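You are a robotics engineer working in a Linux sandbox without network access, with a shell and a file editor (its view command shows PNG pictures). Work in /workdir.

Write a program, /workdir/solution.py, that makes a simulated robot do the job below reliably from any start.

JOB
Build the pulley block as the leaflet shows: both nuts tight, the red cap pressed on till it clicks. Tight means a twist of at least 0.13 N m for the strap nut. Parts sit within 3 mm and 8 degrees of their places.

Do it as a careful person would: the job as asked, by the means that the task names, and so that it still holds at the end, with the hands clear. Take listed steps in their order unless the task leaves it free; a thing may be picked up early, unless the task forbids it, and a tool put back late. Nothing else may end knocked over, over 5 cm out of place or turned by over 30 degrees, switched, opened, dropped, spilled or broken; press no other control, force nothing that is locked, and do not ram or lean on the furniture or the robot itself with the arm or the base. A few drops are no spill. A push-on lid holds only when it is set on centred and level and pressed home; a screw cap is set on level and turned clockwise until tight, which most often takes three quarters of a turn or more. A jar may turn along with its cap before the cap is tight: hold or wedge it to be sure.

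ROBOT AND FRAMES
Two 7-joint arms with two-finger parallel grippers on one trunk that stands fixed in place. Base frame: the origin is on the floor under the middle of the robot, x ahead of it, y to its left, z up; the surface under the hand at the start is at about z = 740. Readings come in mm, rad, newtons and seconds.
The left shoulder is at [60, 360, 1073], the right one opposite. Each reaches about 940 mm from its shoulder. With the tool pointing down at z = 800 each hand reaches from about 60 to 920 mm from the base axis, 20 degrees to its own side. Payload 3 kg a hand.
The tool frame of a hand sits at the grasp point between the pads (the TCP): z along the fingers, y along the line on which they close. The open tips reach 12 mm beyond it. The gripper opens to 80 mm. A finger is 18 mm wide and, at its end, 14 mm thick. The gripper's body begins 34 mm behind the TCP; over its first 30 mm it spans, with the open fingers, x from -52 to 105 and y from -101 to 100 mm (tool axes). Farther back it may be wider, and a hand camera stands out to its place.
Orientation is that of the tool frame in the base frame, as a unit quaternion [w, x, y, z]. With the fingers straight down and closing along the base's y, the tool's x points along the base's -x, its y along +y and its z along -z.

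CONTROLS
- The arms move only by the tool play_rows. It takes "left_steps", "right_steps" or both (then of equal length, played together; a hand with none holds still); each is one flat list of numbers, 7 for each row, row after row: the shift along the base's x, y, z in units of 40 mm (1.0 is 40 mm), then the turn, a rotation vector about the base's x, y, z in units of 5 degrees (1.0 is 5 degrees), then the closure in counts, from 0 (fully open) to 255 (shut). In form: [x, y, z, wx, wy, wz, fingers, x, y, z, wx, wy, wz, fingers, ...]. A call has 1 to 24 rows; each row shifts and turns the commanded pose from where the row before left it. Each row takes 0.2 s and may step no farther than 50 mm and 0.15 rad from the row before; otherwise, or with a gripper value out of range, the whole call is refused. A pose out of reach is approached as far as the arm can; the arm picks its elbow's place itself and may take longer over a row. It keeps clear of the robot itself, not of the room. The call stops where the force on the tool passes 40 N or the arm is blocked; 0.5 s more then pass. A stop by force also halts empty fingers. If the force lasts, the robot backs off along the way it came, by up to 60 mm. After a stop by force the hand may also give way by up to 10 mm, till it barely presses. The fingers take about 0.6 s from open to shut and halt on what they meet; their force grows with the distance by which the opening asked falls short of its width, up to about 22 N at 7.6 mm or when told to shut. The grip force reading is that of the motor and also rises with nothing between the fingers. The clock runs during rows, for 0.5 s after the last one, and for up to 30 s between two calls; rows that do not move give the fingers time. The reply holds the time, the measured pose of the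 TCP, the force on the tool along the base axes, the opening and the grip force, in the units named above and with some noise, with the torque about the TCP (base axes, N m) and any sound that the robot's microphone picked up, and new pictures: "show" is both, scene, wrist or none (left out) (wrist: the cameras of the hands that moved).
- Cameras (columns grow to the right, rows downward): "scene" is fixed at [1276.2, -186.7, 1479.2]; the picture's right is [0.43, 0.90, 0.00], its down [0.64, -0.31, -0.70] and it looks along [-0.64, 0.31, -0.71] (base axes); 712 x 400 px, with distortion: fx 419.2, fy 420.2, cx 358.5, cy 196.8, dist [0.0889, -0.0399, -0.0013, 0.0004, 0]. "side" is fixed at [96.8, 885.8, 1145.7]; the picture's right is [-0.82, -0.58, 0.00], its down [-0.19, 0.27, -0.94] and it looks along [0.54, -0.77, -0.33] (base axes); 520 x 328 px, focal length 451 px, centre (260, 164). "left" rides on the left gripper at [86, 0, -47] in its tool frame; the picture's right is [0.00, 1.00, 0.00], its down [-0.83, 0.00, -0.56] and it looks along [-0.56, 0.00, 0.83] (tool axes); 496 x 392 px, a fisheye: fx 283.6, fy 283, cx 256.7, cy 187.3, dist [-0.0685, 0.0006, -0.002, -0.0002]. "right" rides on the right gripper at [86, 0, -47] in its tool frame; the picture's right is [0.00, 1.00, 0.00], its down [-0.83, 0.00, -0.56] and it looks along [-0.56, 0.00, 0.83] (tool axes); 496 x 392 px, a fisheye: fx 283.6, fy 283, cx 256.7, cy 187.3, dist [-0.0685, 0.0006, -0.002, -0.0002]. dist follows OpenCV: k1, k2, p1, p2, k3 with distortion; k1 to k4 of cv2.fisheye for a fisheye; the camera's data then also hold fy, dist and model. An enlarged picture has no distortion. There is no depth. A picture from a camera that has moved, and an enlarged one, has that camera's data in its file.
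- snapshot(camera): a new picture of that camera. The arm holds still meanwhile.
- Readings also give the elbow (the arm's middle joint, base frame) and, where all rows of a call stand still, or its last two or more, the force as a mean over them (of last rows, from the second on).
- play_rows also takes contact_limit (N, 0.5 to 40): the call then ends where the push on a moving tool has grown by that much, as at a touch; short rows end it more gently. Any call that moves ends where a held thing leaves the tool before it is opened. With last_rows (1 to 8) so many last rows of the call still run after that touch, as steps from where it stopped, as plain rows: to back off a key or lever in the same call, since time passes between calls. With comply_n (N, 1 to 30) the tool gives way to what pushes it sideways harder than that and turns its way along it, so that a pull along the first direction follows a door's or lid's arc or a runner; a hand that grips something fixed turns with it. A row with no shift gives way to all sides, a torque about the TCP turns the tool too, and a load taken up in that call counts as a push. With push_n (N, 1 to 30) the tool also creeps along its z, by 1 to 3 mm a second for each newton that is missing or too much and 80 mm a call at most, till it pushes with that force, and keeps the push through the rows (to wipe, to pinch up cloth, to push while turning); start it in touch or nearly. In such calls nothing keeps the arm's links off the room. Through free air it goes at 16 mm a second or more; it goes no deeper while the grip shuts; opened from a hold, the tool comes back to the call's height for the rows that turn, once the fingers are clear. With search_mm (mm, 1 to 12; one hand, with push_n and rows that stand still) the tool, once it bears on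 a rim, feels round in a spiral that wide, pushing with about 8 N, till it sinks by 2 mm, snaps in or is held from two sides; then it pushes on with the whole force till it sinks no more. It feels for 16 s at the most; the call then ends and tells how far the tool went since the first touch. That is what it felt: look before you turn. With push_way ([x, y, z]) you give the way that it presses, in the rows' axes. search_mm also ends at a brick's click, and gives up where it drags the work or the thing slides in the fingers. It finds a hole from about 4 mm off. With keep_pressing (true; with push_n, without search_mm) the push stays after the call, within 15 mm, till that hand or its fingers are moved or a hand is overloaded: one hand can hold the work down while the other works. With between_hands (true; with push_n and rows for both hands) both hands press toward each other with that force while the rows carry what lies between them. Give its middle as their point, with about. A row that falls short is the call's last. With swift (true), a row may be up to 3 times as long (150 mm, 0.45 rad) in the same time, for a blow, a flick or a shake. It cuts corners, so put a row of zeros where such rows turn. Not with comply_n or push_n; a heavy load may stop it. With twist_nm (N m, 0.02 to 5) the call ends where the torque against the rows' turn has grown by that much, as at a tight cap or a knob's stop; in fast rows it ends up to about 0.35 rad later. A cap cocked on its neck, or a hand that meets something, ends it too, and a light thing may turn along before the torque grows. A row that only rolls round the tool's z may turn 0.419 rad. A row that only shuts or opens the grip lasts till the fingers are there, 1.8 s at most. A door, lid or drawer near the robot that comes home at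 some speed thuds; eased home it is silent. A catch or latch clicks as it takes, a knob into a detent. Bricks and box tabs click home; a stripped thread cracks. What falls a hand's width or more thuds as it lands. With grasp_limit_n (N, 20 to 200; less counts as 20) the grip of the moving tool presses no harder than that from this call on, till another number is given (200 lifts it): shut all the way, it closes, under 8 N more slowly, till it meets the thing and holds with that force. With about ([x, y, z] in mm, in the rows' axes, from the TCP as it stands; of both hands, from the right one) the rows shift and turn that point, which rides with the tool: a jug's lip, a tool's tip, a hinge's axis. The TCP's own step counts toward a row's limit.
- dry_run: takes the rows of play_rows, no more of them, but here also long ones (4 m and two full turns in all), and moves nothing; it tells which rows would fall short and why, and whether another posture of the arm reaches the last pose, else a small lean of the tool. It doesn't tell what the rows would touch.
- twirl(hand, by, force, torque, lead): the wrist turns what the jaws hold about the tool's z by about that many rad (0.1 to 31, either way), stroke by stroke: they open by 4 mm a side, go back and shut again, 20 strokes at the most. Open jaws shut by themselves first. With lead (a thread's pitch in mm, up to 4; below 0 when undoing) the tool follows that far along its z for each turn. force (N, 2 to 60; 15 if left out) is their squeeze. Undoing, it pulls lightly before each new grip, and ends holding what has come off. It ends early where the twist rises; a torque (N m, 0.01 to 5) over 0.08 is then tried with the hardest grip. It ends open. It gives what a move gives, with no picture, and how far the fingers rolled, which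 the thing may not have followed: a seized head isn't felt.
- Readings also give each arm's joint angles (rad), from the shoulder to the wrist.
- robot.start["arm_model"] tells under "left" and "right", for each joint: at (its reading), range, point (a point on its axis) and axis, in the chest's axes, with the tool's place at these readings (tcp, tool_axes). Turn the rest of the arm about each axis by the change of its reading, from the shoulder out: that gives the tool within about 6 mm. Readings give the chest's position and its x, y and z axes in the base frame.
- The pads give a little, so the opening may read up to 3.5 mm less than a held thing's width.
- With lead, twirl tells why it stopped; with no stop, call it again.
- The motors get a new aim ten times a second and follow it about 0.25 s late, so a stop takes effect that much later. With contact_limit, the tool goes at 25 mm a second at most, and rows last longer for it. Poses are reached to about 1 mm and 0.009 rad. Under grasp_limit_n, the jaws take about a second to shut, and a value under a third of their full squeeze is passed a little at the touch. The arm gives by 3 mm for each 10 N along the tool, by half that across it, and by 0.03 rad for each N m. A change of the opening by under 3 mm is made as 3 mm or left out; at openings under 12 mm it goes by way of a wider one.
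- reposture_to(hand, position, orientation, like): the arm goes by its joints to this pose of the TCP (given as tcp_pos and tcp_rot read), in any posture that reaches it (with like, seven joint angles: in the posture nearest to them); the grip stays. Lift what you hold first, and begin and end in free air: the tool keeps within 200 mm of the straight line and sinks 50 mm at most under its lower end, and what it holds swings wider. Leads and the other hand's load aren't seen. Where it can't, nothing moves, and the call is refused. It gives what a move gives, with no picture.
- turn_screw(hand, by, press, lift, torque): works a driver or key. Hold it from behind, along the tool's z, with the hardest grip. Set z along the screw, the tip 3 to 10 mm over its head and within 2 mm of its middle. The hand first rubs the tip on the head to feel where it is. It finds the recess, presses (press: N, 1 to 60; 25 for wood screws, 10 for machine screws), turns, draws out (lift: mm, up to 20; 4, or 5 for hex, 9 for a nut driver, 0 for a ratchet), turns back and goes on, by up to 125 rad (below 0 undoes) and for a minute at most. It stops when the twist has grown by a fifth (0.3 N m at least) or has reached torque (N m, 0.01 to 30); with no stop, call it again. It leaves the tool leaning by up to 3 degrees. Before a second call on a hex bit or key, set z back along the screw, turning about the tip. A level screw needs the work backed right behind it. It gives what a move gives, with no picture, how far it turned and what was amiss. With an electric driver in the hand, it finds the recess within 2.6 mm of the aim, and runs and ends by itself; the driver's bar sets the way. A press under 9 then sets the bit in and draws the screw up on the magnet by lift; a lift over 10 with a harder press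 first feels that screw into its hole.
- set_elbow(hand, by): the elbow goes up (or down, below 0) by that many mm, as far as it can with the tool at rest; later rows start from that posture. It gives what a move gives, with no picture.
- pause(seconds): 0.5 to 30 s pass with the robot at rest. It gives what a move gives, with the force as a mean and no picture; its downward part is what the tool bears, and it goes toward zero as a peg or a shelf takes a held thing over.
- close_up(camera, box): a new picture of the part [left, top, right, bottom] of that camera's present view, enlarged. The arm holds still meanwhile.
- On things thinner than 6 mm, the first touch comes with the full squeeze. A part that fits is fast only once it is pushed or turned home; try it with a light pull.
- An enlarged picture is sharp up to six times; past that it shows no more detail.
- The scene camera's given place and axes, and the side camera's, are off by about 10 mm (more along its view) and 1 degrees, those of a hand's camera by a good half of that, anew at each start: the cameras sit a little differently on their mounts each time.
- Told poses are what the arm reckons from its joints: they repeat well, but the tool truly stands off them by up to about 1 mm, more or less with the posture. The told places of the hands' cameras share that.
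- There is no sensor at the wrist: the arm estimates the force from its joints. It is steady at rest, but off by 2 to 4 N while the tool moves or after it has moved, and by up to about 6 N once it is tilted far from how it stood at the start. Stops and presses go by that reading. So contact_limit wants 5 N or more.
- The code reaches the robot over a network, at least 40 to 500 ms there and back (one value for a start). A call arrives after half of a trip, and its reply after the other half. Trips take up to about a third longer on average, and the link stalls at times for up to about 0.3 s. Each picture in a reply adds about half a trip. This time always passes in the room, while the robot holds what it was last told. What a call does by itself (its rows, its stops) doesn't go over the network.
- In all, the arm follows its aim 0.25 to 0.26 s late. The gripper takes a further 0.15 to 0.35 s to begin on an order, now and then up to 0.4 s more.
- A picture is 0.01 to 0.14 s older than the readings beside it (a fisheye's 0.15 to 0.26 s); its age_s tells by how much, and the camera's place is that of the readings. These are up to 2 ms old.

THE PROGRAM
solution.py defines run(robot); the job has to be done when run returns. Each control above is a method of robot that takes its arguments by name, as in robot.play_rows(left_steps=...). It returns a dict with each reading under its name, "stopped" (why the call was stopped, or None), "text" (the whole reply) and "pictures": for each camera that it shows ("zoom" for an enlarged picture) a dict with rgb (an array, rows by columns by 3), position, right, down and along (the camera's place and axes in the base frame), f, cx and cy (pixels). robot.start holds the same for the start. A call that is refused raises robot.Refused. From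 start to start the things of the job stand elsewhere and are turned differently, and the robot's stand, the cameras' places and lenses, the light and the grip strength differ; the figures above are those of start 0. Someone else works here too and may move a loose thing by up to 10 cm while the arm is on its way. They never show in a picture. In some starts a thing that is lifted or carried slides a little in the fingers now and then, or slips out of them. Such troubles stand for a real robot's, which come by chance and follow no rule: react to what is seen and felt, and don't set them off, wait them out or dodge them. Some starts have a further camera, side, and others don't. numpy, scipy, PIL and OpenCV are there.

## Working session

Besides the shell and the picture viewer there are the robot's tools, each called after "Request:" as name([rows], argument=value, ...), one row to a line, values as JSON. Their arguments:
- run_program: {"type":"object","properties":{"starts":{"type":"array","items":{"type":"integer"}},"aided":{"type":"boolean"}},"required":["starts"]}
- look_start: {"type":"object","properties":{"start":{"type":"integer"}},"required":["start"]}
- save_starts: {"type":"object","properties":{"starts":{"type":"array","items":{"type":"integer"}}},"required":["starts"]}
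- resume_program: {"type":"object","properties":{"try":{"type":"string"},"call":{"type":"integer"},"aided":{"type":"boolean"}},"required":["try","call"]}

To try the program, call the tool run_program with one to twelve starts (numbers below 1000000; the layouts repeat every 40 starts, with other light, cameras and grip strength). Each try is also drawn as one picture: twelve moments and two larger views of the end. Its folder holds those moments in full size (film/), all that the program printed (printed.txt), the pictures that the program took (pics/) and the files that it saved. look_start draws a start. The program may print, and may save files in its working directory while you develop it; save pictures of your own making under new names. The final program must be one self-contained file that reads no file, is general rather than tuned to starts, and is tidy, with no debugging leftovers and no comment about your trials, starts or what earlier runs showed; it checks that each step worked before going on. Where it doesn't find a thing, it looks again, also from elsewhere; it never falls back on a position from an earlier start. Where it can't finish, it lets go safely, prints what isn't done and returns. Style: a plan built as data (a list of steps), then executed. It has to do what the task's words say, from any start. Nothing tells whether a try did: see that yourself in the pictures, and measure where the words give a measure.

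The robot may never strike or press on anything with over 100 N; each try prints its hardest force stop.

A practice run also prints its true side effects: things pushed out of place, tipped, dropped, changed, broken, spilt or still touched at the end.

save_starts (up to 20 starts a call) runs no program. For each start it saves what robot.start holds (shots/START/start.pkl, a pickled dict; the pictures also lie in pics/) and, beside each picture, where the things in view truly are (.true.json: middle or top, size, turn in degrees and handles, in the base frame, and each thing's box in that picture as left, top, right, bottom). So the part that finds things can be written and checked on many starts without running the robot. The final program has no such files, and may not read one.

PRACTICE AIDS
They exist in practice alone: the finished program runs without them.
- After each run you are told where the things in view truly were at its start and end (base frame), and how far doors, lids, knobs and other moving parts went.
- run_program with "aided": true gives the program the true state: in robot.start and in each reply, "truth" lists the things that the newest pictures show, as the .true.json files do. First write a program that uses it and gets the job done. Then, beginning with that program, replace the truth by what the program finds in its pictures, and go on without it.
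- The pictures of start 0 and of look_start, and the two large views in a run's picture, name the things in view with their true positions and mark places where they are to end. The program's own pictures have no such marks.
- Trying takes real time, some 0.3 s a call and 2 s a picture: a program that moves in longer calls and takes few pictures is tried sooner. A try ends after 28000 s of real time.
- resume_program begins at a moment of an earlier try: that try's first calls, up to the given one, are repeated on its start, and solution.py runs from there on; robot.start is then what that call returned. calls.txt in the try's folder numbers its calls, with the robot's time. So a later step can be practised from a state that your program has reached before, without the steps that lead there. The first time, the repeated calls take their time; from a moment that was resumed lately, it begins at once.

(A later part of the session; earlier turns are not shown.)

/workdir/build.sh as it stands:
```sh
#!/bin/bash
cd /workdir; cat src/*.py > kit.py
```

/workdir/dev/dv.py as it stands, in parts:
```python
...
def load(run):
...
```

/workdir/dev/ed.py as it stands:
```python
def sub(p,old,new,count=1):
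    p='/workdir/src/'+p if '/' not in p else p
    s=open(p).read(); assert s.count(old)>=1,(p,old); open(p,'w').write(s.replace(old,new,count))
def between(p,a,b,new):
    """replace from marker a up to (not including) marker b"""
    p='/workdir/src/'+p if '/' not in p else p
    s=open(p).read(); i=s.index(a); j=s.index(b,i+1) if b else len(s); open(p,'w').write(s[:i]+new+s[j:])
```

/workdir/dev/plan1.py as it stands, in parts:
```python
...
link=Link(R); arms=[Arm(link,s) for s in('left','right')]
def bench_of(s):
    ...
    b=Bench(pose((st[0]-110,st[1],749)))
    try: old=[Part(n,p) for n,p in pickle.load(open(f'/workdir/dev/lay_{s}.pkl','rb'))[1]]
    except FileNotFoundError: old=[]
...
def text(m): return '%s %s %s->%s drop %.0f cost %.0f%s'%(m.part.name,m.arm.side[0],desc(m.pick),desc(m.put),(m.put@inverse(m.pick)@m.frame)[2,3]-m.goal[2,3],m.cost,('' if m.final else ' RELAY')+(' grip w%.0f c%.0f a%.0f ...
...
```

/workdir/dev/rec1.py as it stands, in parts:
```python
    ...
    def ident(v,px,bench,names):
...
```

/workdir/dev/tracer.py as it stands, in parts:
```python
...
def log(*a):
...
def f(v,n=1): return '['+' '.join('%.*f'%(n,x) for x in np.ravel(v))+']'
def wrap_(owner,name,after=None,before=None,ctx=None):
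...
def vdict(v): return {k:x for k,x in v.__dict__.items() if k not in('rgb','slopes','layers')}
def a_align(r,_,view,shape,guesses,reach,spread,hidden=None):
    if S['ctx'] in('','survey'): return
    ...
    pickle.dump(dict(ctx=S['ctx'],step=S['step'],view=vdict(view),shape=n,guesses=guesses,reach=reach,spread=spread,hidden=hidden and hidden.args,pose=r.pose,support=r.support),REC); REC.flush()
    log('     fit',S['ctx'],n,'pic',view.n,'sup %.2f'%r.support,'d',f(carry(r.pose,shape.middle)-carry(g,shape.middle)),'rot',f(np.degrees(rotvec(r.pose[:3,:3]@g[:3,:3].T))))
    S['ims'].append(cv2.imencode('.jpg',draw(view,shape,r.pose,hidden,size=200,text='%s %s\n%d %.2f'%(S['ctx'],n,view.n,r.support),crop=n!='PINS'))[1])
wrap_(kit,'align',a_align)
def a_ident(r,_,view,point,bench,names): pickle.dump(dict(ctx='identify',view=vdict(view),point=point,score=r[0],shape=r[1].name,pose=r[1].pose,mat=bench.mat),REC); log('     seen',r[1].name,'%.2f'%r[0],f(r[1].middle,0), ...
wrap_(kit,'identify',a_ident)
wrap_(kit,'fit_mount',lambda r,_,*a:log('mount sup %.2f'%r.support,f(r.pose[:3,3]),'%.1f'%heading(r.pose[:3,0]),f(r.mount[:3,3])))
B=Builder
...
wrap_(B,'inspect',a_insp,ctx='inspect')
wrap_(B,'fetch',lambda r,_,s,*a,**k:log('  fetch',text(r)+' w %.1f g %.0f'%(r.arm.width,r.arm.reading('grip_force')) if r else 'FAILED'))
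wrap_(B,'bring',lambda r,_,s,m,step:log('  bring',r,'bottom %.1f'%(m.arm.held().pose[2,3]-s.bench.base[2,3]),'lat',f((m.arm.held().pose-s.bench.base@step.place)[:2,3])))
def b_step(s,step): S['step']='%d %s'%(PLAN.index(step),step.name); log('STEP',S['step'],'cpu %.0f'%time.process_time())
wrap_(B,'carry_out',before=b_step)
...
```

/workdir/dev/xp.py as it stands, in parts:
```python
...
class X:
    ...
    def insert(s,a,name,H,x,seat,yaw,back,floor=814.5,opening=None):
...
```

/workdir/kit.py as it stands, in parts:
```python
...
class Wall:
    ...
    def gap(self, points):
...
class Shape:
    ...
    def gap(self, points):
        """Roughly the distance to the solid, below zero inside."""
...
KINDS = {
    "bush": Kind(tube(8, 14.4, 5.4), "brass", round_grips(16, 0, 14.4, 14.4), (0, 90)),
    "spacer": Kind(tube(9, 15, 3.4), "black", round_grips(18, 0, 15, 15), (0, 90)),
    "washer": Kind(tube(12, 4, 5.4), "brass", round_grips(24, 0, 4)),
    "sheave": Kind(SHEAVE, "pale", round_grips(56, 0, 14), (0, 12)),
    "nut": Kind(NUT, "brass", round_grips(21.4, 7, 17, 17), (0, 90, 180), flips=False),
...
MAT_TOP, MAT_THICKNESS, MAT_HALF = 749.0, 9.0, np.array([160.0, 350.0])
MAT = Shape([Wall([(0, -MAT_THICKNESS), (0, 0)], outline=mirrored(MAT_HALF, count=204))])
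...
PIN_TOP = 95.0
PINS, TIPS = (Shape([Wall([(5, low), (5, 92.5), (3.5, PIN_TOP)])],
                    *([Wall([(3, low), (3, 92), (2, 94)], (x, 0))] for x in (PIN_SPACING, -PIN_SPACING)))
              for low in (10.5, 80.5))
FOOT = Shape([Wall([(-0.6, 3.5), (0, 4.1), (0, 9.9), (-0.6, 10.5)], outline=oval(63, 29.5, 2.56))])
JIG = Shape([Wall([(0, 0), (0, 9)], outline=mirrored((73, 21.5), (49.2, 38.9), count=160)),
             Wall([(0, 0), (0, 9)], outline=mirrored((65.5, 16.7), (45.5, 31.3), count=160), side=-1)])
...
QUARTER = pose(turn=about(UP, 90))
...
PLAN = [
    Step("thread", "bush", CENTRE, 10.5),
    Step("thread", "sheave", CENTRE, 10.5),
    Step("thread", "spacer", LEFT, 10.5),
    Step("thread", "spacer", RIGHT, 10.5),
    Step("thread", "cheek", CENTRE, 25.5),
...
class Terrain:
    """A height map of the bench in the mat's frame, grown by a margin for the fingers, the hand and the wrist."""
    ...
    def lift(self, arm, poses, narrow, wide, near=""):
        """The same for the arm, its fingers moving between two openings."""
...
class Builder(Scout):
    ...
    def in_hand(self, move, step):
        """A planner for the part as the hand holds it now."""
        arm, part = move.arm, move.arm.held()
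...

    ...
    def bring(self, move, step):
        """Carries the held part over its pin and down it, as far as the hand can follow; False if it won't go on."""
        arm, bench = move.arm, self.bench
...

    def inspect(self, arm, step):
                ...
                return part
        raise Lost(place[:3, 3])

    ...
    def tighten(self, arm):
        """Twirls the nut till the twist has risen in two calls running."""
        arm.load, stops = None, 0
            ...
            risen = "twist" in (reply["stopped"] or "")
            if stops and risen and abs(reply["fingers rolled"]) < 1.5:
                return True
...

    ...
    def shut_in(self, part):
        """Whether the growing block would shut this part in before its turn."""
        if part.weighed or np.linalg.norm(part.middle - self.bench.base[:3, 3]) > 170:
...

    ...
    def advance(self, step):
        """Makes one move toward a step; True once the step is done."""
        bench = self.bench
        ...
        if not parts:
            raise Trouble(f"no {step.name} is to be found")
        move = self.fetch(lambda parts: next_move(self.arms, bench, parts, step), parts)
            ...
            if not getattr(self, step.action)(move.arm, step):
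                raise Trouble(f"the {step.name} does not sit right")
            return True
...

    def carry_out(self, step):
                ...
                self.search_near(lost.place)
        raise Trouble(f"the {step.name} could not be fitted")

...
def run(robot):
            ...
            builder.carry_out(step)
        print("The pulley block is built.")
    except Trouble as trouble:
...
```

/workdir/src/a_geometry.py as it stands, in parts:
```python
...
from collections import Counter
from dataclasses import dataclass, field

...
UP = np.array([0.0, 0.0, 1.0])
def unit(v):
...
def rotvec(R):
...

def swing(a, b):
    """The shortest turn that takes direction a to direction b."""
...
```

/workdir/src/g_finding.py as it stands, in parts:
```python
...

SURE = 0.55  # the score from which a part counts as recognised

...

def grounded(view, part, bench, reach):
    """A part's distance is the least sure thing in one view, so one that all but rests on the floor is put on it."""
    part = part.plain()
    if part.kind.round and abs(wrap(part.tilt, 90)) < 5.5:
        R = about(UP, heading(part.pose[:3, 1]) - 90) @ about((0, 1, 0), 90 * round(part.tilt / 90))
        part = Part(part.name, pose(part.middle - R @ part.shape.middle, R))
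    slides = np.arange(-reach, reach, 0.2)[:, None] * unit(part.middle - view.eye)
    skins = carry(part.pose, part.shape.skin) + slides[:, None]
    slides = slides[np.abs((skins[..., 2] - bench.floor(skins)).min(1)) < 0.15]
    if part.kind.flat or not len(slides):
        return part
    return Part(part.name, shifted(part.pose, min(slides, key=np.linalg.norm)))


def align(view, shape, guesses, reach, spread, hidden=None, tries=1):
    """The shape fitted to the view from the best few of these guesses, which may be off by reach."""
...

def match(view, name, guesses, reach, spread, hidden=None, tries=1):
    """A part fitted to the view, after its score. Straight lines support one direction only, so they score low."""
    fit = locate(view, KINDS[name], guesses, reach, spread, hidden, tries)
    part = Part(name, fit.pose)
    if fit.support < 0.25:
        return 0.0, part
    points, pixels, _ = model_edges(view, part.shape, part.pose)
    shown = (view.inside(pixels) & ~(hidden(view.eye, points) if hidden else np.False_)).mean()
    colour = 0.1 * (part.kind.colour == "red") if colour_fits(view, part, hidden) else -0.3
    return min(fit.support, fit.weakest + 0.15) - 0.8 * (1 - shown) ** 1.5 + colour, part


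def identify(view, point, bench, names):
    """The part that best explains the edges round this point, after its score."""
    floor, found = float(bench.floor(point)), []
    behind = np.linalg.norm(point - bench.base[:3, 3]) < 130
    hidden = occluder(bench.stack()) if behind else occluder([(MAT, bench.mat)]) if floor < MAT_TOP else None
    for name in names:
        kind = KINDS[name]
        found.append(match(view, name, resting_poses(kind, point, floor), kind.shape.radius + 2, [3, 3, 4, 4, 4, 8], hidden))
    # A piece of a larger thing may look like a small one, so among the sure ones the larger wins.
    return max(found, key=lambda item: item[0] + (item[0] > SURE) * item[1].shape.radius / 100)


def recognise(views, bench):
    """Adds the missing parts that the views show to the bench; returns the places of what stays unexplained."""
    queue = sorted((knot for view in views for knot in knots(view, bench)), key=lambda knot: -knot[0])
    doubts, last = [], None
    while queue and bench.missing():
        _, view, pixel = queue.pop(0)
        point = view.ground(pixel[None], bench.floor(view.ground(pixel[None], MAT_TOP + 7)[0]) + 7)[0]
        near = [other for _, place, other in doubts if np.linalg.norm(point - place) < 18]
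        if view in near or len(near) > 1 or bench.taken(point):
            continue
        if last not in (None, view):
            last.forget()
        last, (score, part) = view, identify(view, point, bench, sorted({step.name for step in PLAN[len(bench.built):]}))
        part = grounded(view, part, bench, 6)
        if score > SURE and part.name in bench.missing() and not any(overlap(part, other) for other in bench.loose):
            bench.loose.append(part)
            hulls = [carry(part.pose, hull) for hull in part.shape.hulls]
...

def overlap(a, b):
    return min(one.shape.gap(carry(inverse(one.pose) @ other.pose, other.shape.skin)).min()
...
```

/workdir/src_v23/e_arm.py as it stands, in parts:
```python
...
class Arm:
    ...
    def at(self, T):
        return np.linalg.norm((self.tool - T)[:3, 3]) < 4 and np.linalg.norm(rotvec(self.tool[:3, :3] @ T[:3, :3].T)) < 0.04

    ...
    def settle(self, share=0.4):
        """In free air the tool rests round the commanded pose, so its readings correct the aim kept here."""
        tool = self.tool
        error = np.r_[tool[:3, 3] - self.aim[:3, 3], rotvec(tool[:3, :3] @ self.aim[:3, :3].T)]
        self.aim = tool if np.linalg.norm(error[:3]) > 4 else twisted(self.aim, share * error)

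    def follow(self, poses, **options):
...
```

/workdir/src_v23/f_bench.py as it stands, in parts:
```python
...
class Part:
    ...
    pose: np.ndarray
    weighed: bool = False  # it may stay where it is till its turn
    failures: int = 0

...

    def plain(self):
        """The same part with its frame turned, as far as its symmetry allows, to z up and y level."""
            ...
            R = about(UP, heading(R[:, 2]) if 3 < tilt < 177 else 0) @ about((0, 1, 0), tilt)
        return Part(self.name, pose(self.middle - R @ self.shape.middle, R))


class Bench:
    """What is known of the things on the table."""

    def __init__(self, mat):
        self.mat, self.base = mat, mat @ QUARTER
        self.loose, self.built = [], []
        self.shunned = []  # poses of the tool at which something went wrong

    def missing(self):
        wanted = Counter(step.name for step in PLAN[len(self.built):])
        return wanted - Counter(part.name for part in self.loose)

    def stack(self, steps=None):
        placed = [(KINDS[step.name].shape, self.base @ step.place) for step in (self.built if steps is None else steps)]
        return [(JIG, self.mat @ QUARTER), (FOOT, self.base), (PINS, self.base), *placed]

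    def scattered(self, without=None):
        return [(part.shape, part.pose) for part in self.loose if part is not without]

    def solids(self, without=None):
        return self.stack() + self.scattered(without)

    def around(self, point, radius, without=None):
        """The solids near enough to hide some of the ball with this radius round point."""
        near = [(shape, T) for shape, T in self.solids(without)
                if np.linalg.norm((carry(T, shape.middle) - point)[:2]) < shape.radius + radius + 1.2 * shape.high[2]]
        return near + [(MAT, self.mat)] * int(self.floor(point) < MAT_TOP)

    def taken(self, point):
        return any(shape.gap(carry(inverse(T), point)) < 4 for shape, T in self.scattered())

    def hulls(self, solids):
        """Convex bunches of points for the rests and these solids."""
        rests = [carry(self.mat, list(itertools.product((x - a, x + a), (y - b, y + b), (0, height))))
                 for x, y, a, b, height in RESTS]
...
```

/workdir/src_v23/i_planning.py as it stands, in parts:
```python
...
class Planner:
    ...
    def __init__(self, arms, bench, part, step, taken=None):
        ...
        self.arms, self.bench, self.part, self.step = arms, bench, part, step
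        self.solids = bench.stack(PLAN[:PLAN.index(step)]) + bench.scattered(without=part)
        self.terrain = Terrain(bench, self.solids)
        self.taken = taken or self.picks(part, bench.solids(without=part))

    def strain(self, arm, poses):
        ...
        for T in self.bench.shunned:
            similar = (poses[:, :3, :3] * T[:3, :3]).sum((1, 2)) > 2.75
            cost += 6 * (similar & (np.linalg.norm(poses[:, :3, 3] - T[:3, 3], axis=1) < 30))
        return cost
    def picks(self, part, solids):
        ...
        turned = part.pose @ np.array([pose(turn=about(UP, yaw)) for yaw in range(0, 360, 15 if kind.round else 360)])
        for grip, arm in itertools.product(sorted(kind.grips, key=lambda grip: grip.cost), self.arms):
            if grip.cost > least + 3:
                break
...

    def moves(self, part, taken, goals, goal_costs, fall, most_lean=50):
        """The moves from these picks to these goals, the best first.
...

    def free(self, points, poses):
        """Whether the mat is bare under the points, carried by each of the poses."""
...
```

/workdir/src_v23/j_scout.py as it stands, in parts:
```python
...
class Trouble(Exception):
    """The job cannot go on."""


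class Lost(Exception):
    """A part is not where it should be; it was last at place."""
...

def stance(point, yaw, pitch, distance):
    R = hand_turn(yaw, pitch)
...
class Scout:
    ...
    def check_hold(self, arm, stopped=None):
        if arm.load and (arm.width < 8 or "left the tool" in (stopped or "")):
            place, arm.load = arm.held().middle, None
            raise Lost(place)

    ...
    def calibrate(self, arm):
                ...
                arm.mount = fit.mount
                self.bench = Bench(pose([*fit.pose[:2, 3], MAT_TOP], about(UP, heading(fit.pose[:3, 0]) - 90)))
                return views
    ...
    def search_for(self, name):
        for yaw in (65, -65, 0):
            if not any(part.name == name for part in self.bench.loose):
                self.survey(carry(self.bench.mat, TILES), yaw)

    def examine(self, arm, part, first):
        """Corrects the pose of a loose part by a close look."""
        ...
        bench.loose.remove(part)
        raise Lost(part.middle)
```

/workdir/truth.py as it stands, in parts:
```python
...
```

```bash
cd /workdir && cp -r src src_v24 && cat > /tmp/e1.py <<'EOF'
import sys; sys.path.insert(0,'/workdir/dev')
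from ed import *
# geometry
sub('a_geometry.py','''def swing(a, b):''','''def turn_between(a, b):
    """The angle between two poses, or between stacks of poses."""
    return np.degrees(np.arccos(np.clip(((a[..., :3, :3] * b[..., :3, :3]).sum((-2, -1)) - 1) / 2, -1, 1)))


def levelled(T, height):
    return pose([*T[:2, 3], height], about(UP, heading(T[:3, 0])))


def swing(a, b):''')
sub('a_geometry.py','import dataclass, field','import dataclass, field, replace')
# arm
sub('e_arm.py','''np.linalg.norm(rotvec(self.tool[:3, :3] @ T[:3, :3].T)) < 0.04''','''turn_between(self.tool, T) < 2.3''')
sub('e_arm.py','''        tool = self.tool
        error = np.r_[tool[:3, 3] - self.aim[:3, 3], rotvec(tool[:3, :3] @ self.aim[:3, :3].T)]
        self.aim = tool if np.linalg.norm(error[:3]) > 4 else twisted(self.aim, share * error)
''','''        error = offset_from(self.aim, self.tool)
        self.aim = self.tool if np.linalg.norm(error[:3]) > 4 else twisted(self.aim, share * error)
''')
# bench
sub('f_bench.py','''    weighed: bool = False  # it may stay where it is till its turn
''','''    score: float = 1.0  # how surely it was recognised
    threaded: bool = False  # it is on a pin
    weighed: bool = False  # it may stay where it is till its turn
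''')
between('f_bench.py','class Bench:','    def taken(self','''class Bench:
    """What is known of the things on the table."""

    def __init__(self, mat):
        self.mat, self.jig, self.base = mat, mat @ QUARTER, mat @ QUARTER
        self.loose, self.built = [], []
        self.shunned = []  # poses of the tool at which something went wrong
        self.gone = []  # parts that a close look did not bear out

    def missing(self):
        wanted = Counter(step.name for step in PLAN[len(self.built):])
        return wanted - Counter(part.name for part in self.loose)

    def named(self, name):
        return [part for part in self.loose if part.name == name]

    def stack(self, steps):
        placed = [(KINDS[step.name].shape, self.base @ step.place) for step in steps]
        return [(JIG, self.jig), (FOOT, self.base), (PINS, self.base), *placed]

    def scattered(self, *without):
        return [(part.shape, part.pose) for part in self.loose if part not in without]

    def solids(self, *without):
        """All things but these parts and the parts of these steps."""
        return self.stack(step for step in self.built if step not in without) + self.scattered(*without)

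    def around(self, point, radius, *without):
        """The solids near enough to hide some of the ball with this radius round point."""
        near = [(shape, T) for shape, T in self.solids(*without)
                if np.linalg.norm((carry(T, shape.middle) - point)[:2]) < shape.radius + radius + 1.2 * shape.high[2]]
        return near + [(MAT, self.mat)] * int(self.floor(point) < MAT_TOP)

''')
# finding
between('g_finding.py','def match(view','def overlap(','''def match(view, name, guesses, reach, spread, hidden=None, tries=1):
    """A part fitted to the view and scored. Straight lines support one direction only, so they score low."""
    fit = locate(view, KINDS[name], guesses, reach, spread, hidden, tries)
    part = Part(name, fit.pose, 0.0)
    if fit.support > 0.25:
        points, pixels, _ = model_edges(view, part.shape, part.pose)
        shown = (view.inside(pixels) & ~(hidden(view.eye, points) if hidden else np.False_)).mean()
        colour = 0.1 * (part.kind.colour == "red") if colour_fits(view, part, hidden) else -0.3
        part.score = min(fit.support, fit.weakest + 0.15) - 0.8 * (1 - shown) ** 1.5 + colour
    return part


def surest(parts):
    return max(parts, key=lambda part: part.score)


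def identify(view, point, bench):
    """The part that best explains the edges round this point."""
    floor, found = float(bench.floor(point)), []
    screens = bench.stack(bench.built) if np.linalg.norm(point - bench.base[:3, 3]) < 130 else []
    screens += [(MAT, bench.mat)] * (floor < MAT_TOP)
    for name in sorted({step.name for step in PLAN[len(bench.built):]}):
        guesses, reach = resting_poses(KINDS[name], point, floor), KINDS[name].shape.radius + 2
        found.append(match(view, name, guesses, reach, [3, 3, 4, 4, 4, 8], occluder(screens) if screens else None))
    # A piece of a larger thing may look like a small one, so among the sure ones the larger wins.
    return grounded(view, max(found, key=lambda part: part.score + (part.score > SURE) * part.shape.radius / 100), bench, 6)


def admit(part, bench):
    """Adds a part to the bench if one of its kind is missing, or in place of one that is less sure."""
    mistaken = any(other.name == part.name and np.linalg.norm(other.middle - part.middle) < 12 for other in bench.gone)
    if part.score < (CERTAIN if mistaken else SURE) or any(overlap(part, other) for other in bench.loose):
        return False
    if part.name not in bench.missing():
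        rival = min(bench.named(part.name), key=lambda other: other.score)
        if rival.score > min(part.score - 0.05, CERTAIN):
            return False
        bench.loose.remove(rival)
    bench.loose.append(part)
    return True


def recognise(views, bench):
    """Adds the missing parts that the views show to the bench; returns the places of what stays unexplained."""
    queue = sorted((knot for view in views for knot in knots(view, bench)), key=lambda knot: -knot[0])
    doubts, last = [], None
    while queue and (bench.missing() or any(part.score < CERTAIN for part in bench.loose)):
        _, view, pixel = queue.pop(0)
        point = view.ground(pixel[None], bench.floor(view.ground(pixel[None], MAT_TOP + 7)[0]) + 7)[0]
        near = [other for _, place, other in doubts if np.linalg.norm(point - place) < 18]
        if view in near or len(near) > 1 or bench.taken(point):
            continue
        if last not in (None, view):
            last.forget()
        last, part = view, identify(view, point, bench)
        if admit(part, bench):
            hulls = [carry(part.pose, hull) for hull in part.shape.hulls]
            masks = {other: silhouette(other, hulls) for other in views}
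            queue = [knot for knot in [(0, view, pixel)] + queue if not masks[knot[1]][knot[2][1], knot[2][0]]]
        else:
            doubts.append((part.score, part.middle if part.score > 0.45 else point, view))
    places = []
    for _, point, _ in sorted(doubts, key=lambda doubt: -doubt[0]):
        if not bench.taken(point) and all(np.linalg.norm(point - other) > 25 for other in places):
            places.append(point)
    return places


''')
sub('g_finding.py','SURE = 0.55  # the score from which a part counts as recognised','SURE, CERTAIN = 0.55, 0.64  # the scores from which a part counts as recognised, and is no longer doubted')
between('g_finding.py','def grounded(','def align(','''def grounded(view, part, bench, reach):
    """A part's distance is the least sure thing in one view, so one that all but rests on the floor is put on it."""
    part = part.plain()
    if part.kind.round and abs(wrap(part.tilt, 90)) < 5.5:
        part = part.turned(about(UP, heading(part.pose[:3, 1]) - 90) @ about((0, 1, 0), 90 * round(part.tilt / 90)))
    slides = np.arange(-reach, reach, 0.2)[:, None] * unit(part.middle - view.eye)
    skins = carry(part.pose, part.shape.skin) + slides[:, None]
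    slides = slides[np.abs((skins[..., 2] - bench.floor(skins)).min(1)) < 0.15]
    if part.kind.flat or not len(slides):
        return part
    return replace(part, pose=shifted(part.pose, min(slides, key=np.linalg.norm)))


''')
sub('f_bench.py','''    def plain(self):''','''    def turned(self, R):
        return replace(self, pose=pose(self.middle - R @ self.shape.middle, R))

    def plain(self):''')
sub('f_bench.py','''        return Part(self.name, pose(self.middle - R @ self.shape.middle, R))
''','''        return self.turned(R)
''')
sub('f_bench.py','''    def taken(self, point):''','''    def taken(self, point):''')
# planning
sub('i_planning.py','''bench.scattered(without=part)
        self.terrain = Terrain(bench, self.solids)
        self.taken = taken or self.picks(part, bench.solids(without=part))''','''bench.scattered(part)
        self.terrain = Terrain(bench, self.solids)
        self.taken = taken or self.picks(part, bench.solids(part, step))''')
sub('i_planning.py','''            similar = (poses[:, :3, :3] * T[:3, :3]).sum((1, 2)) > 2.75
            cost += 6 * (similar & (np.linalg.norm(poses[:, :3, 3] - T[:3, 3], axis=1) < 30))''','''            cost += 6 * ((turn_between(poses, T) < 29) & (np.linalg.norm(poses[:, :3, 3] - T[:3, 3], axis=1) < 30))''')
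sub('i_planning.py','''        for grip, arm in itertools.product(sorted(kind.grips, key=lambda grip: grip.cost), self.arms):
''','''        grips = [grip for grip in kind.grips if not (part.threaded and grip.aside)]
        for grip, arm in itertools.product(sorted(grips, key=lambda grip: grip.cost), self.arms):
''')
between('i_planning.py','    def moves(self','    def free(self','''    def moves(self, part, taken, goals, goal_costs, fall, most_lean=50, most_turn=180):
        """The moves from these picks to these goals, the best first.

        The part falls where the hand cannot follow it down: fall gives the greatest height and the cost of each mm.
        A hand that may hardly lean is also kept over the part's middle.
        """
        found = []
        for arm, grip, poses, frames, costs in taken:
            puts = goals[:, None] @ (np.linalg.inv(frames) @ poses)
            turns = turn_between(puts, poses) * (most_turn < 180)
            centred = (np.linalg.norm(puts[..., :2, 3] - goals[:, None, :2, 3], axis=-1) < 2) | (most_lean > 5)
            goal, pick = np.nonzero(arm.reaches(puts) & (lean(puts) < most_lean) & (turns < most_turn) & centred)
            puts = puts[goal, pick]
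            costs = costs[pick] + goal_costs[goal] + self.strain(arm, puts) + turns[goal, pick] / 6
            some = np.argsort(costs)[:800]
            drops = np.maximum(self.terrain.lift(arm, puts[some], grip.width, grip.width + 9), 0)
            found += [Move(arm, part, grip, poses[pick[k]], frames[pick[k]], shifted(puts[k], drop * UP), goals[goal[k]],
                           costs[k] + fall[1] * drop) for k, drop in zip(some, drops) if drop <= fall[0]]
        return sorted(found, key=lambda move: move.cost)

    def direct(self, part=None, near=False):
        """The best move straight to the pin, of the part as it lies or as it would lie; near if it is at the pin."""
        taken = self.picks(part, self.solids) if part else self.taken
        part, step = part or self.part, self.step
        goals = alike(part.kind, self.bench.base @ step.place)
        fall = max(PIN_TOP - 25 - step.seat, 4) + 4 * near, 0.1 if part.kind.round or part.kind.flat else 0.4
        most_lean = ((37, 45) if step.action == "thread" else (2, 4.5))[near]
        return cheapest(self.moves(part, taken, goals, np.zeros(len(goals)), fall, most_lean, 55 if near else 180))

''')
# scout
sub('j_scout.py','''            if not any(part.name == name for part in self.bench.loose):''','''            if not self.bench.named(name):''')
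sub('j_scout.py','''self.bench = Bench(pose([*fit.pose[:2, 3], MAT_TOP], about(UP, heading(fit.pose[:3, 0]) - 90)))''','''self.bench = Bench(levelled(fit.pose @ inverse(QUARTER), MAT_TOP))''')
between('j_scout.py','    def examine(self',None,'''    def examine(self, arm, part, first=()):
        """Corrects the pose of a loose part by a close look, and by looks from other sides if that leaves doubt."""
        bench, spread, found = self.bench, [2, 2, 2.5, 3, 3, 5], []
        screens = bench.around(part.middle, part.shape.radius, part)
        for turn in (0, 70, -70):
            view = self.watch(arm, part, screens, () if turn else first, turn)
            seen = match(view, part.name, [part.pose], 5, spread, arm.hider(screens))
            if seen.score < 0.68 or part.tilt > 5:
                guesses = resting_poses(part.kind, part.middle, float(bench.floor(part.middle)))
                seen = surest([seen, match(view, part.name, guesses, 12, spread, arm.hider(screens), tries=3)])
            found.append(grounded(view, seen, bench, 3))
            if not 0.25 < surest(found).score < 0.6:
                break
        if surest(found).score < 0.45:
            bench.loose.remove(part)
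            bench.gone.append(part)
            raise Lost(part.middle)
        part.pose, part.score = surest(found).pose, 1.0

    def still_there(self, arm, part):
        view = arm.look(part.middle, part.shape.radius + 8)
        hidden = arm.hider(self.bench.around(part.middle, part.shape.radius, part))
        return align(view, part.shape, [part.pose], 2.5, [1, 1, 1.5, 2, 2, 2], hidden).support > 0.3
''')
EOF
./py /tmp/e1.py
cat > src/k_builder.py <<'EOF'


# ---------------------------------------------------------------- building

TOUCH = 7.0  # N
MOST_PRESS = 33.0  # N
TIGHT = 0.2  # N m
PITCH = 1.0


def last_step(name):
    return [step for step in PLAN if step.name == name][-1]


class Handler(Scout):
    """Takes parts up, carries them and lets them go."""
    errand = None  # the move for which a part was last taken up

    def choose(self, plan, parts):
        """The move that plan chooses for one of the parts, once the arm that makes it has had a close look."""
        move, looked = plan(parts), []
        for part in parts if not move else ():
            self.examine(self.nearer(part.middle), part)
        move = move or plan(parts)
        while move and move.arm not in looked:
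            looked.append(move.arm)
            self.examine(move.arm, move.part, [shifted(move.pick, 85 * UP)])
            move = plan([move.part]) or plan(parts)
        return move

    def take(self, move):
        """Grasps the part of a move; False where it does not come between the pads."""
        arm, part, grip, above = move.arm, move.part, move.grip, shifted(move.pick, 22 * UP)
        self.park(but=arm)
        arm.grip(grip.opening)
        if self.route(arm, above, CLOSE) and (part.failures or part.threaded or self.still_there(arm, part)):
            arm.trim(above)
            arm.move(move.pick, stride=4, contact_limit=TOUCH)
        if arm.at(move.pick):
            arm.grip(0)
            if grip.width - 5 < arm.width < grip.width + 2:
                arm.load, self.errand = Part(part.name, inverse(arm.tool) @ move.frame), move
                self.bench.loose.remove(part)
                return True
            arm.grip(grip.opening)
        self.bench.shunned.append(move.pick)
        part.failures += 1
        return False

    def fetch(self, move):
        """Takes up a loose part; where that fails, it sees at once what has become of it."""
        if self.take(move):
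            return True
        self.examine(move.arm, move.part, [shifted(move.pick, 85 * UP)])
        return False

    def let_go(self, arm):
        arm.load = None
        arm.grip(arm.width + 10)

    def put_down(self, move):
        arm = move.arm
        put = move.put @ inverse(move.pick) @ move.frame @ inverse(arm.load.pose)
        self.travel(arm, shifted(put, 18 * UP))
        self.check_hold(arm, arm.move(put, stride=4, contact_limit=TOUCH))
        self.let_go(arm)
        self.bench.loose.append(move.outcome())

    def put_back(self):
        self.put_down(replace(self.errand, put=self.errand.pick, goal=self.errand.frame))

    def in_hand(self, move, step):
        """A planner for the part as the hand holds it now."""
        arm, part = move.arm, move.arm.held()
        return Planner(self.arms, self.bench, part, step, [(arm, move.grip, arm.tool[None], part.pose[None], np.zeros(1))])

    def set_aside(self, move, step):
        self.bench.shunned.append(move.pick)
        if relay := self.in_hand(move, step).relay():
            self.put_down(relay)
        else:
            self.put_back()

    def move_off(self, part):
        """Lays a part down on a free spot of the mat."""
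        move = self.choose(lambda _: Planner(self.arms, self.bench, part, last_step(part.name)).relay(), [part])
        part.weighed = not move or part.failures > 1
        if move and self.fetch(move):
            self.put_down(move)

    def measure_load(self, arm):
        """Finds the held part between the pads, where it may have slid, tipped or turned."""
        part, pads = arm.held(), carry(arm.tool, PAD_DEPTH * UP)
        view = arm.look(part.middle, part.shape.radius + 8)
        spins = (0,) if part.kind.round or part.kind.flat else range(-18, 19, 6)
        guesses = [pose(pads, about(arm.tool[:3, 1], tip)) @ shifted(part.pose, -pads) @ pose(turn=about(UP, spin))
                   for tip in range(-27, 28, 9) for spin in spins]
        fit = locate(view, part.kind, guesses, 6, [0.7, 0.7, 2, 3, 3, 2], arm.hider([]), tries=3)
        if fit.support > 0.38:
            arm.load.pose = inverse(arm.tool) @ fit.pose
        return fit.support > 0.38

    def measure_pins(self, arm):
        """Finds the base, which has some play in the jig, by its pins. The centre pin alone does not show its turn."""
        bench = self.bench
        view = arm.look(carry(bench.base, (PIN_TOP - 18) * UP), 58)
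        screens = bench.stack(bench.built)[3:] + [(arm.load.shape, arm.held().pose)]
        yaws = (0,) if last_step("nut") in bench.built else range(-6, 7, 2)
        guesses = [bench.base @ pose(turn=about(UP, yaw)) for yaw in yaws]
        fit = align(view, PINS, guesses, 5, [2, 2, 0.6, 0.1, 0.1, 2], arm.hider(screens))
        if fit.support > 0.15:
            bench.base = levelled(fit.pose, fit.pose[2, 3])
        return fit.support > 0.15

    def bring(self, move, step):
        """Carries the held part over its pin and down it, as far as the hand can follow; False if it won't go on."""
        arm, bench = move.arm, self.bench
        for attempt in range(3):
            put = move.goal @ inverse(arm.load.pose)
            across = unit(put[:3, 1] * [1, 1, 0])
            hovers = [shifted(put, (PIN_TOP + height - step.seat) * UP + aside * across)
                      for aside in np.roll((0, 60, -60), attempt) for height in (40, 60)]
            self.vantage(arm, hovers, TIPS, bench.base, [], 0.8)
            if not self.measure_load(arm) or not self.measure_pins(arm):
                continue
            move = self.in_hand(move, step).direct(near=True)
            if not move:
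                return False
            over = shifted(move.goal @ inverse(arm.load.pose), (PIN_TOP + 3 - step.seat) * UP)
            if not self.route(arm, shifted(over, 8 * UP), CLOSE):
                return False
            self.check_hold(arm, arm.move(over))
            arm.trim(over)
            stopped = arm.move(shifted(move.put, 0.4 * UP), stride=4, contact_limit=TOUCH)
            self.check_hold(arm, stopped)
            height = arm.held().pose[2, 3] - bench.base[2, 3]
            perched = stopped and step.name == "sheave" and height > step.seat + 4
            if height < PIN_TOP - 4.5 and not perched:
                return True
            self.check_hold(arm, arm.move(over))
        return False

    def lead_home(self, part, step):
        """Takes a part that sits wrong on its pin and leads it to its place; returns the arm that tried."""
        move = Planner(self.arms, self.bench, part, step).direct(near=True)
        if not move:
            raise Trouble(f"the {step.name} sits wrong and cannot be reached")
        arm = move.arm
        self.bench.loose.append(part)
        if not self.take(move):
            self.bench.loose.remove(part)
            return arm
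        level = shifted(move.put, (move.pick - move.put)[2, 3] * UP)
        arm.follow(arm.between(arm.aim, level, 2, 2) + arm.between(level, move.put, 2), contact_limit=TOUCH)
        return arm


class Builder(Handler):
    """Carries out the steps and checks them."""

    def thread(self, arm):
        self.let_go(arm)
        return True

    def screw(self, arm):
        """Twirls the nut till the twist has risen in two calls running."""
        arm.play([arm.aim] * 8, push_n=4)
        arm.load, risen = None, False
        for by in (6.3, 20, 20, 20, 20, 6.3, 6.3):
            reply = self.link.call("twirl", hand=arm.side, by=by, force=15, torque=TIGHT, lead=PITCH)
            arm.aim, arm.opening = arm.tool, arm.width
            before, risen = risen, "twist" in (reply["stopped"] or "")
            if before and risen and abs(reply["fingers rolled"]) < 1.5:
                return True
        return False

    def press(self, arm):
        """Presses the cap on as it is held and, if that is not enough, with the shut fingertips."""
        self.link.sounds.clear()
        self.push(arm)
        self.let_go(arm)
        if not self.snapped():
            over = pose(carry(self.bench.base, (PIN_TOP + 40) * UP), arm.aim[:3, :3])
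            arm.move(over)
            arm.grip(0)
            arm.move(shifted(over, -25 * UP), stride=4, contact_limit=TOUCH)
            self.push(arm)
        return self.snapped()

    def push(self, arm):
        """Presses down in small steps, giving way to the side, till a snap is heard."""
        rest = arm.reading("force") * [1, 1, 0]
        for _ in range(12):
            force = arm.reading("force") - rest
            if self.snapped() or force[2] > MOST_PRESS or arm.play([shifted(arm.aim, [*0.1 * force[:2], -2])] * 2)["stopped"]:
                break
        arm.move(arm.tool)

    def snapped(self):
        return any("snap" in sound or "click" in sound for sound in self.link.sounds)

    def inspect(self, arm, step):
        """The step's part as it sits on its pin; one that seems to sit wrong is looked at from another side too."""
        bench, kind, found = self.bench, KINDS[step.name], []
        place, screens = bench.base @ step.place, bench.stack(other for other in bench.built if other != step)[1:]
        guesses = [shifted(place, rise * UP) for rise in np.arange(0, PIN_TOP - step.seat - 2, 3)]
        turns = () if kind.round else itertools.product(*((range(-12, 13, 3), (0,)) if kind.flat else (range(-36, 37, 6), (0, 5))))
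        guesses += [place @ pose(turn=about(UP, yaw) @ about((0, 1, 0), droop)) for yaw, droop in turns]
        for turn in (0, 70, -70):
            first = [] if turn else [shifted(arm.aim, max(place[2, 3] + 90 - arm.aim[2, 3], 0) * UP)]
            view = self.watch(arm, Part(step.name, place), screens, first, turn, kind.shape.radius + 22)
            found.append(match(view, step.name, guesses, 2, [0.7, 0.7, 2, 3, 3, 4], arm.hider(screens), tries=3))
            part = max(found, key=lambda part: part.score + 0.1 * self.sits(part, step))
            if part.score > 0.3 and (turn or self.sits(part, step)):
                return replace(part, threaded=True)
        raise Lost(place[:3, 3])

    def sits(self, part, step):
        off = inverse(self.bench.base @ step.place) @ part.pose
        return off[2, 3] < 4.5 and part.tilt < 10 and (part.kind.round or abs(heading(off[:3, 0])) < 4.5)

    def finish(self, arm, step):
        """Does the step's action with the part on its pin, and again after leading it home if it sits wrong."""
        done = step.action == "thread"
        for tries_left in (3, 2, 1, 0):
            if arm.load:
                done |= getattr(self, step.action)(arm)
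            part = self.inspect(arm, step)
            if done and self.sits(part, step):
                return
            if tries_left:
                arm = self.lead_home(part, step)
        raise Trouble(f"the {step.name} does not sit right")

    def fit(self, move, step):
        """Fits the part that was taken up for this move; False if it had to be laid down again."""
        try:
            if not self.bring(move, step):
                self.set_aside(move, step)
                return False
        except Lost as lost:
            # A part that slips out over its pin may have gone down it.
            if np.linalg.norm((lost.place - move.goal[:3, 3])[:2]) > move.part.shape.radius:
                raise
        self.finish(move.arm, step)
        return True

    def shut_in(self, part):
        """Whether the growing block would shut this part in before its turn."""
        if part.weighed or np.linalg.norm(part.middle - self.bench.base[:3, 3]) > 170:
            return False
        part.weighed = not Planner(self.arms, self.bench, part, last_step(part.name)).threatened()
        return not part.weighed

    def make_room(self, parts):
        """Moves off the nearest neighbour of parts that cannot be taken."""
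        others = [other for other in self.bench.loose if other not in parts]
        if not others:
            raise Trouble(f"the {parts[0].name} cannot be taken where it lies")
        self.move_off(min(others, key=lambda other: min(gap_between(part, other) for part in parts) + 30 * other.failures))

    def advance(self, step):
        """Makes one move toward a step; True once the step is done."""
        bench = self.bench
        if part := next(filter(self.shut_in, bench.loose), None):
            self.move_off(part)
            return False
        self.search_for(step.name)
        if not (parts := bench.named(step.name)):
            raise Trouble(f"no {step.name} is to be found")
        move = self.choose(lambda some: next_move(self.arms, bench, some, step), parts)
        if not move:
            self.make_room(parts)
        elif self.fetch(move):
            if move.final:
                return self.fit(move, step)
            self.put_down(move)
        return False

    def carry_out(self, step):
        for _ in range(14):
            try:
                if self.advance(step):
                    self.bench.built.append(step)
                    return
            except Lost as lost:
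                self.search_near(lost.place)
        raise Trouble(f"the {step.name} could not be fitted")

    def square_up(self):
        """Tightening turns the block as far as the jig allows, so it is taken by its top cheek and turned back."""
        bench, step, arm = self.bench, last_step("cheek"), self.busy[0]
        for _ in range(3):
            cheek = self.inspect(arm, step)
            bench.base, cheek.pose = bench.jig, levelled(cheek.pose, MAT_TOP + step.seat)
            place = bench.base @ step.place
            if np.linalg.norm((cheek.pose - place)[:2, 3]) < 1.5 and turn_between(cheek.pose, place) < 1.2:
                return
            arm = self.lead_home(cheek, step)
            self.let_go(arm)

    def withdraw(self):
        """Lays down what is still held and takes the hands away."""
        with contextlib.suppress(Lost, self.link.robot.Refused):
            if any(arm.load for arm in self.arms):
                self.put_back()
        if self.bench:
            self.park()


def run(robot):
    builder = Builder(robot)
    try:
        builder.take_bearings()
        for step in PLAN:
            builder.carry_out(step)
        builder.square_up()
        print("The pulley block is built.")
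    except (Trouble, robot.Refused) as trouble:
        left = [f"{step.action} the {step.name}" for step in PLAN[len(builder.bench.built) if builder.bench else 0:]]
        print(f"Stopped: {trouble}. Not done: {', '.join([*left, 'square the block in its jig'])}.")
    builder.withdraw()
EOF
cat > /tmp/e2.py <<'EOF'
import sys; sys.path.insert(0,'/workdir/dev')
from ed import *
between('g_finding.py','def overlap(',None,'''def gap_between(a, b):
    """Roughly the distance between two parts, below zero if they overlap."""
    return min(one.shape.gap(carry(inverse(one.pose) @ other.pose, other.shape.skin)).min() for one, other in ((a, b), (b, a)))


def overlap(a, b):
    return gap_between(a, b) < -2.5 or np.linalg.norm(a.middle - b.middle) < 10
''')
between('j_scout.py','class Lost(','def stance(','''class Lost(Trouble):
    """A part is not where it should be; it was last at place."""

    def __init__(self, part):
        super().__init__(f"the {part.name} is not to be seen")
        self.place = part.middle


''')
sub('j_scout.py','''            place, arm.load = arm.held().middle, None
            raise Lost(place)''','''            part, arm.load = arm.held(), None
            raise Lost(part)''')
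sub('j_scout.py','raise Lost(part.middle)','raise Lost(part)')
sub('k_builder.py','raise Lost(place[:3, 3])','raise Lost(Part(step.name, place))')
sub('k_builder.py','''            if np.linalg.norm((lost.place - move.goal[:3, 3])[:2]) > move.part.shape.radius:''','''            if np.linalg.norm((lost.place - carry(move.goal, move.part.shape.middle))[:2]) > 12:''')
sub('j_scout.py','''"""The job cannot go on."""''','''"""Something keeps the job from going on."""''')
EOF
./py /tmp/e2.py && ./build.sh && ./py -c "import kit" && cat dev/rec1.py dev/plan1.py
```

```text
from dv import *
import sys,time,kit,os
from truth import truth
NAME={'bronze bush':'bush','black spacer':'spacer','white sheave':'sheave','teak cheek':'cheek','steel strap':'strap','small becket eye':'small eye','large head eye':'large eye'}
real=kit.identify
for run in sys.argv[1:]:
    tiles,mat=tiles_of(run); b=Bench(mat); log=[]
    def ident(v,px,bench,names):
        r=real(v,px,bench,names); log.append((v,px,*r)); return r
    kit.identify=ident; t=time.time(); rest=recognise(tiles,b); t=time.time()-t
    s=int(run.split('start')[1]); errs=[]
    for x in truth(s%40):
        if x['name'] not in NAME: continue
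        d=[(np.linalg.norm(p.middle-x['centre']),p) for p in b.loose if p.name==NAME[x['name']]]
        d,p=min(d,key=lambda a:a[0],default=(99,None))
        if d>3.5 or abs(min(x['tilt'],180-x['tilt'])-p.tilt)>4: errs.append((x['name'],x['centre'],x['tilt'],p and (p.middle-x['centre'],round(p.tilt))))
    acc=[l for l in log if l[3] and any(np.linalg.norm(l[3].middle-p.middle)<8 and p.name==l[3].name for p in b.loose)]; rej=[l for l in log if not any(l is a for a in acc)]
    print(s,'%d seeds %.0fs'%(len(log),t),dict(b.missing()),'low',sorted((round(float(l[2]),2),l[3].name) for l in acc)[:3],'rej',sorted((round(float(l[2]),2),l[3].name) for l in rej if l[3])[-2:],errs)
    print('    ',[(p.name,*(p.middle-mat[:3,3]).round().astype(int).tolist(),round(p.tilt)) for p in b.loose if p.name in('nut','cap','washer')],flush=True)
    
from dv import *
import sys,time
from truth import truth
NAME={'bronze bush':'bush','black spacer':'spacer','white sheave':'sheave','teak cheek':'cheek','steel strap':'strap','small becket eye':'small eye','large head eye':'large eye'}
class R: start=pickle.load(open('/workdir/shots/0/start.pkl','rb'))
link=Link(R); arms=[Arm(link,s) for s in('left','right')]
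def bench_of(s):
    T=truth(s); st=[x for x in T if 'strap' in x['name']][0]['centre']
    b=Bench(pose((st[0]-110,st[1],749)))
    try: old=[Part(n,p) for n,p in pickle.load(open(f'/workdir/dev/lay_{s}.pkl','rb'))[1]]
    except FileNotFoundError: old=[]
    for x in T:
        if x['name'] not in NAME: continue
        n=NAME[x['name']]; t=min(x['tilt'],180-x['tilt']); c=np.array(x['centre'])+[0,0,.5]
        near=[p for p in old if p.name==n and np.linalg.norm(p.middle-c)<6]
        if near and (t>3 or 'eye' in n): Rm=near[0].pose[:3,:3]
        elif n=='sheave': Rm=about(UP,90)@about((0,1,0),t)
        else: Rm=about(UP,x['yaw'])@about((0,1,0),t)
        p=Part(n,pose(c-Rm@KINDS[n].shape.middle,Rm))
        if n not in('cheek','strap'): sk=carry(p.pose,p.shape.skin); p.pose[2,3]-=(sk[:,2]-b.floor(sk)).min()
        b.loose.append(p.plain())
    b.loose+=[p for p in old if p.name in('nut','cap','washer')]
    return b
def desc(T):
    R=T[:3,:3]; yaw=heading(R[:,1])-90; r=about(UP,-yaw)@R
    return '(%d %d %d y%d p%d r%d)'%(*T[:3,3],wrap(yaw),np.degrees(np.arctan2(r[0,2],-r[2,2])),np.degrees(np.arcsin(R[2,1])))
def text(m): return '%s %s %s->%s drop %.0f cost %.0f%s'%(m.part.name,m.arm.side[0],desc(m.pick),desc(m.put),(m.put@inverse(m.pick)@m.frame)[2,3]-m.goal[2,3],m.cost,('' if m.final else ' RELAY')+(' grip w%.0f c%.0f a%.0f'%(m.grip.width,m.grip.cost,m.grip.aside) if m.grip.cost>4.5 else ''))
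if __name__=='__main__':
  verbose='-v' in sys.argv
  for s in map(int,[a for a in sys.argv[1:] if a!='-v']):
    b=bench_of(s); t=time.time(); notes=[]
    for part in list(b.loose):
        if np.linalg.norm(part.middle-b.mat[:3,3])<170:
            pl=Planner(arms,b,part,[x for x in PLAN if x.name==part.name][-1])
            if pl.threatened():
                m=pl.relay()
                if verbose or not m or part.name!='strap' or m.cost>52: notes.append('STAGE '+(text(m) if m else 'NONE '+part.name))
                if m: b.loose.remove(part); b.loose.append(m.outcome())
    for step in PLAN:
        for k in range(4):
            parts=[p for p in b.loose if p.name==step.name] if k==0 else [part]
            if not parts: break
            m=next_move(arms,b,parts,step)
            if m is None: notes.append('NONE %s %s'%(step.name,[((p.middle-b.mat[:3,3]).round(),round(p.tilt)) for p in parts])); b.loose.remove(parts[0]); break
            if verbose or m.cost>(24 if m.final else 45): notes.append(text(m))
            b.loose.remove(m.part)
            if m.final: break
            part=m.outcome(); b.loose.append(part)
        b.built.append(step)
    [print(s,'%.0fs'%(time.time()-t),n) for n in notes]; sys.stdout.flush()
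```

```bash
cd /workdir && cat > /tmp/e3.py <<'EOF'
import sys; sys.path.insert(0,'/workdir/dev')
from ed import *
between('k_builder.py','    def choose(self','    def take(self','''    def choose(self, plan, parts):
        """The move that plan chooses for one of the parts, once the arm that makes it has had a close look."""
        move, looked = plan(parts), []
        if not move:
            for part in parts:
                self.examine(self.nearer(part.middle), part)
            move = plan(parts)
        while move and (move.arm, move.part) not in looked:
            looked.append((move.arm, move.part))
            self.examine(move.arm, move.part, [shifted(move.pick, 85 * UP)])
            move = plan([move.part]) or plan(parts)
        return move

''')
sub('k_builder.py','''        part.weighed = not move or part.failures > 1
''','''        part.failures += not move
        part.weighed = part.failures > 1
''')
between('k_builder.py','    def make_room(self','    def advance(self','''    def make_room(self, parts):
        """Moves off the nearest neighbour of parts that cannot be taken."""
        gaps = {other: min(gap_between(part, other) for part in parts) + 30 * other.failures
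                for other in self.bench.loose if other not in parts}
        if min(gaps.values(), default=np.inf) > 55:
            raise Trouble(f"the {parts[0].name} cannot be taken where it lies")
        self.move_off(min(gaps, key=gaps.get))

''')
sub('k_builder.py','''        for _ in range(3):
            cheek = self.inspect(arm, step)''','''        for tries_left in (3, 2, 1, 0):
            cheek = self.inspect(arm, step)''')
sub('k_builder.py','''            arm = self.lead_home(cheek, step)
            self.let_go(arm)
''','''            if tries_left:
                arm = self.lead_home(cheek, step)
                self.let_go(arm)
        raise Trouble("the block stays a little askew in its jig")
''')
T='/workdir/dev/tracer.py'
sub(T,"def a_align(r,_,view,shape,guesses,reach,spread,hidden=None):","def a_align(r,_,view,shape,guesses,reach,spread,hidden=None,tries=1):")
between(T,"def a_ident(","wrap_(kit,'identify'","def a_ident(r,_,view,point,bench): pickle.dump(dict(ctx='identify',view=vdict(view),point=point,score=r.score,shape=r.name,pose=r.pose,mat=bench.mat),REC); log('     seen',r.name,'%.2f'%r.score,f(r.middle,0),'tilt %.0f'%r.tilt,'pic',view.n)\n")
between(T,"wrap_(B,'fetch'","wrap_(B,'bring'","""wrap_(B,'take',lambda r,_,s,m:log('  take',text(m)+' w %.1f g %.0f'%(m.arm.width,m.arm.reading('grip_force')),'' if r else 'FAILED'))
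wrap_(B,'choose',lambda r,_,s,*a:None if r else log('  NO MOVE'))
wrap_(B,'still_there',lambda r,_,*a:None if r else log('  NOT THERE'),ctx='there')
wrap_(B,'lead_home',before=lambda s,part,step:log('  LEAD HOME',step.name))
wrap_(B,'set_aside',before=lambda s,m,step:log('  SET ASIDE',step.name))
wrap_(B,'square_up',before=lambda s:log('STEP square real %.0f'%(time.time()-T0)))
T0=time.time()
def no_twirl():
    real=B.sits
    B.screw=lambda s,arm:s.thread(arm)
    B.sits=lambda s,part,step:step.name=='nut' or real(s,part,step)
""")
sub(T,"""log('STEP',S['step'],'cpu %.0f'%time.process_time())""","""log('STEP',S['step'],'cpu %.0f real %.0f'%(time.process_time(),time.time()-T0))""")
sub(T,"'pic',view.n,'sup %.2f'%r.support,","'pic',view.n,'sup %.2f'%r.support,")
R='/workdir/dev/rec1.py'
sub(R,"""    def ident(v,px,bench,names):
        r=real(v,px,bench,names); log.append((v,px,*r)); return r""","""    def ident(v,px,bench):
        r=real(v,px,bench); log.append((v,px,r.score,r)); return r""")
EOF
./py /tmp/e3.py && ./build.sh && cat > solution.py <<'EOF'
import sys; sys.path[:0]=['/workdir','/workdir/dev']
from tracer import run
EOF
mkdir -p /tmp/t && cd /tmp/t && /workdir/py -c "
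import sys; sys.path[:0]=['/workdir','/workdir/dev']
import tracer" && cd /workdir && (./py dev/rec1.py 019_start11 024_start44 024_start71 & ./py dev/plan1.py 4 6 11; wait); ls runs | tail -30
```

```text
4 19s STAGE strap l (825 43 766 y90 p-36 r0)->(580 106 766 y-90 p-36 r0) drop 8 cost 62 RELAY
4 19s nut r (883 -113 756 y3 p23 r0)->(595 235 767 y90 p17 r0) drop 0 cost 74 RELAY
11 10s STAGE strap l (861 144 771 y90 p-42 r-9)->(617 147 769 y-165 p-42 r-9) drop 7 cost 98 RELAY grip w22 c16 a-12
11 10s cheek r (863 -190 768 y90 p6 r-6)->(764 77 832 y90 p6 r-6) drop 3 cost 31 grip w59 c12 a-6
11 44 seeds 64s {} low [(0.67, 'small eye'), (0.68, 'nut'), (0.71, 'large eye')] rej [(0.58, 'nut'), (0.58, 'nut')] []
     [('washer', 80, 151, 2, 0), ('cap', 64, -139, 7, 0), ('nut', -58, -82, 9, 0), ('nut', -58, -35, 9, 0)]
44 49 seeds 54s {} low [(0.67, 'large eye'), (0.7, 'sheave'), (0.7, 'sheave')] rej [(0.44, 'small eye'), (0.48, 'bush')] []
     [('nut', 173, -113, 2, 90), ('washer', 148, 124, 2, 0), ('cap', -60, -76, 7, 0), ('nut', -104, -29, 9, 0)]
71 49 seeds 57s {} low [(0.72, 'nut'), (0.72, 'sheave'), (0.73, 'large eye')] rej [(0.44, 'bush'), (0.46, 'nut')] []
     [('nut', 172, -290, 2, 90), ('nut', 207, -288, 0, 0), ('washer', 91, 156, 2, 0), ('cap', 136, -105, 7, 0)]
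019_start12
019_start16
019_start22
019_start23
019_start26
019_start30
019_start31
019_start4
019_start6
019_start8
020_start0
020_start3
021_start3
022_start3
023_start0
023_start1
023_start11
023_start22
023_start3
023_start4
023_start6
023_start8
024_start41
024_start42
024_start44
024_start45
024_start46
024_start48
024_start52
024_start71
```

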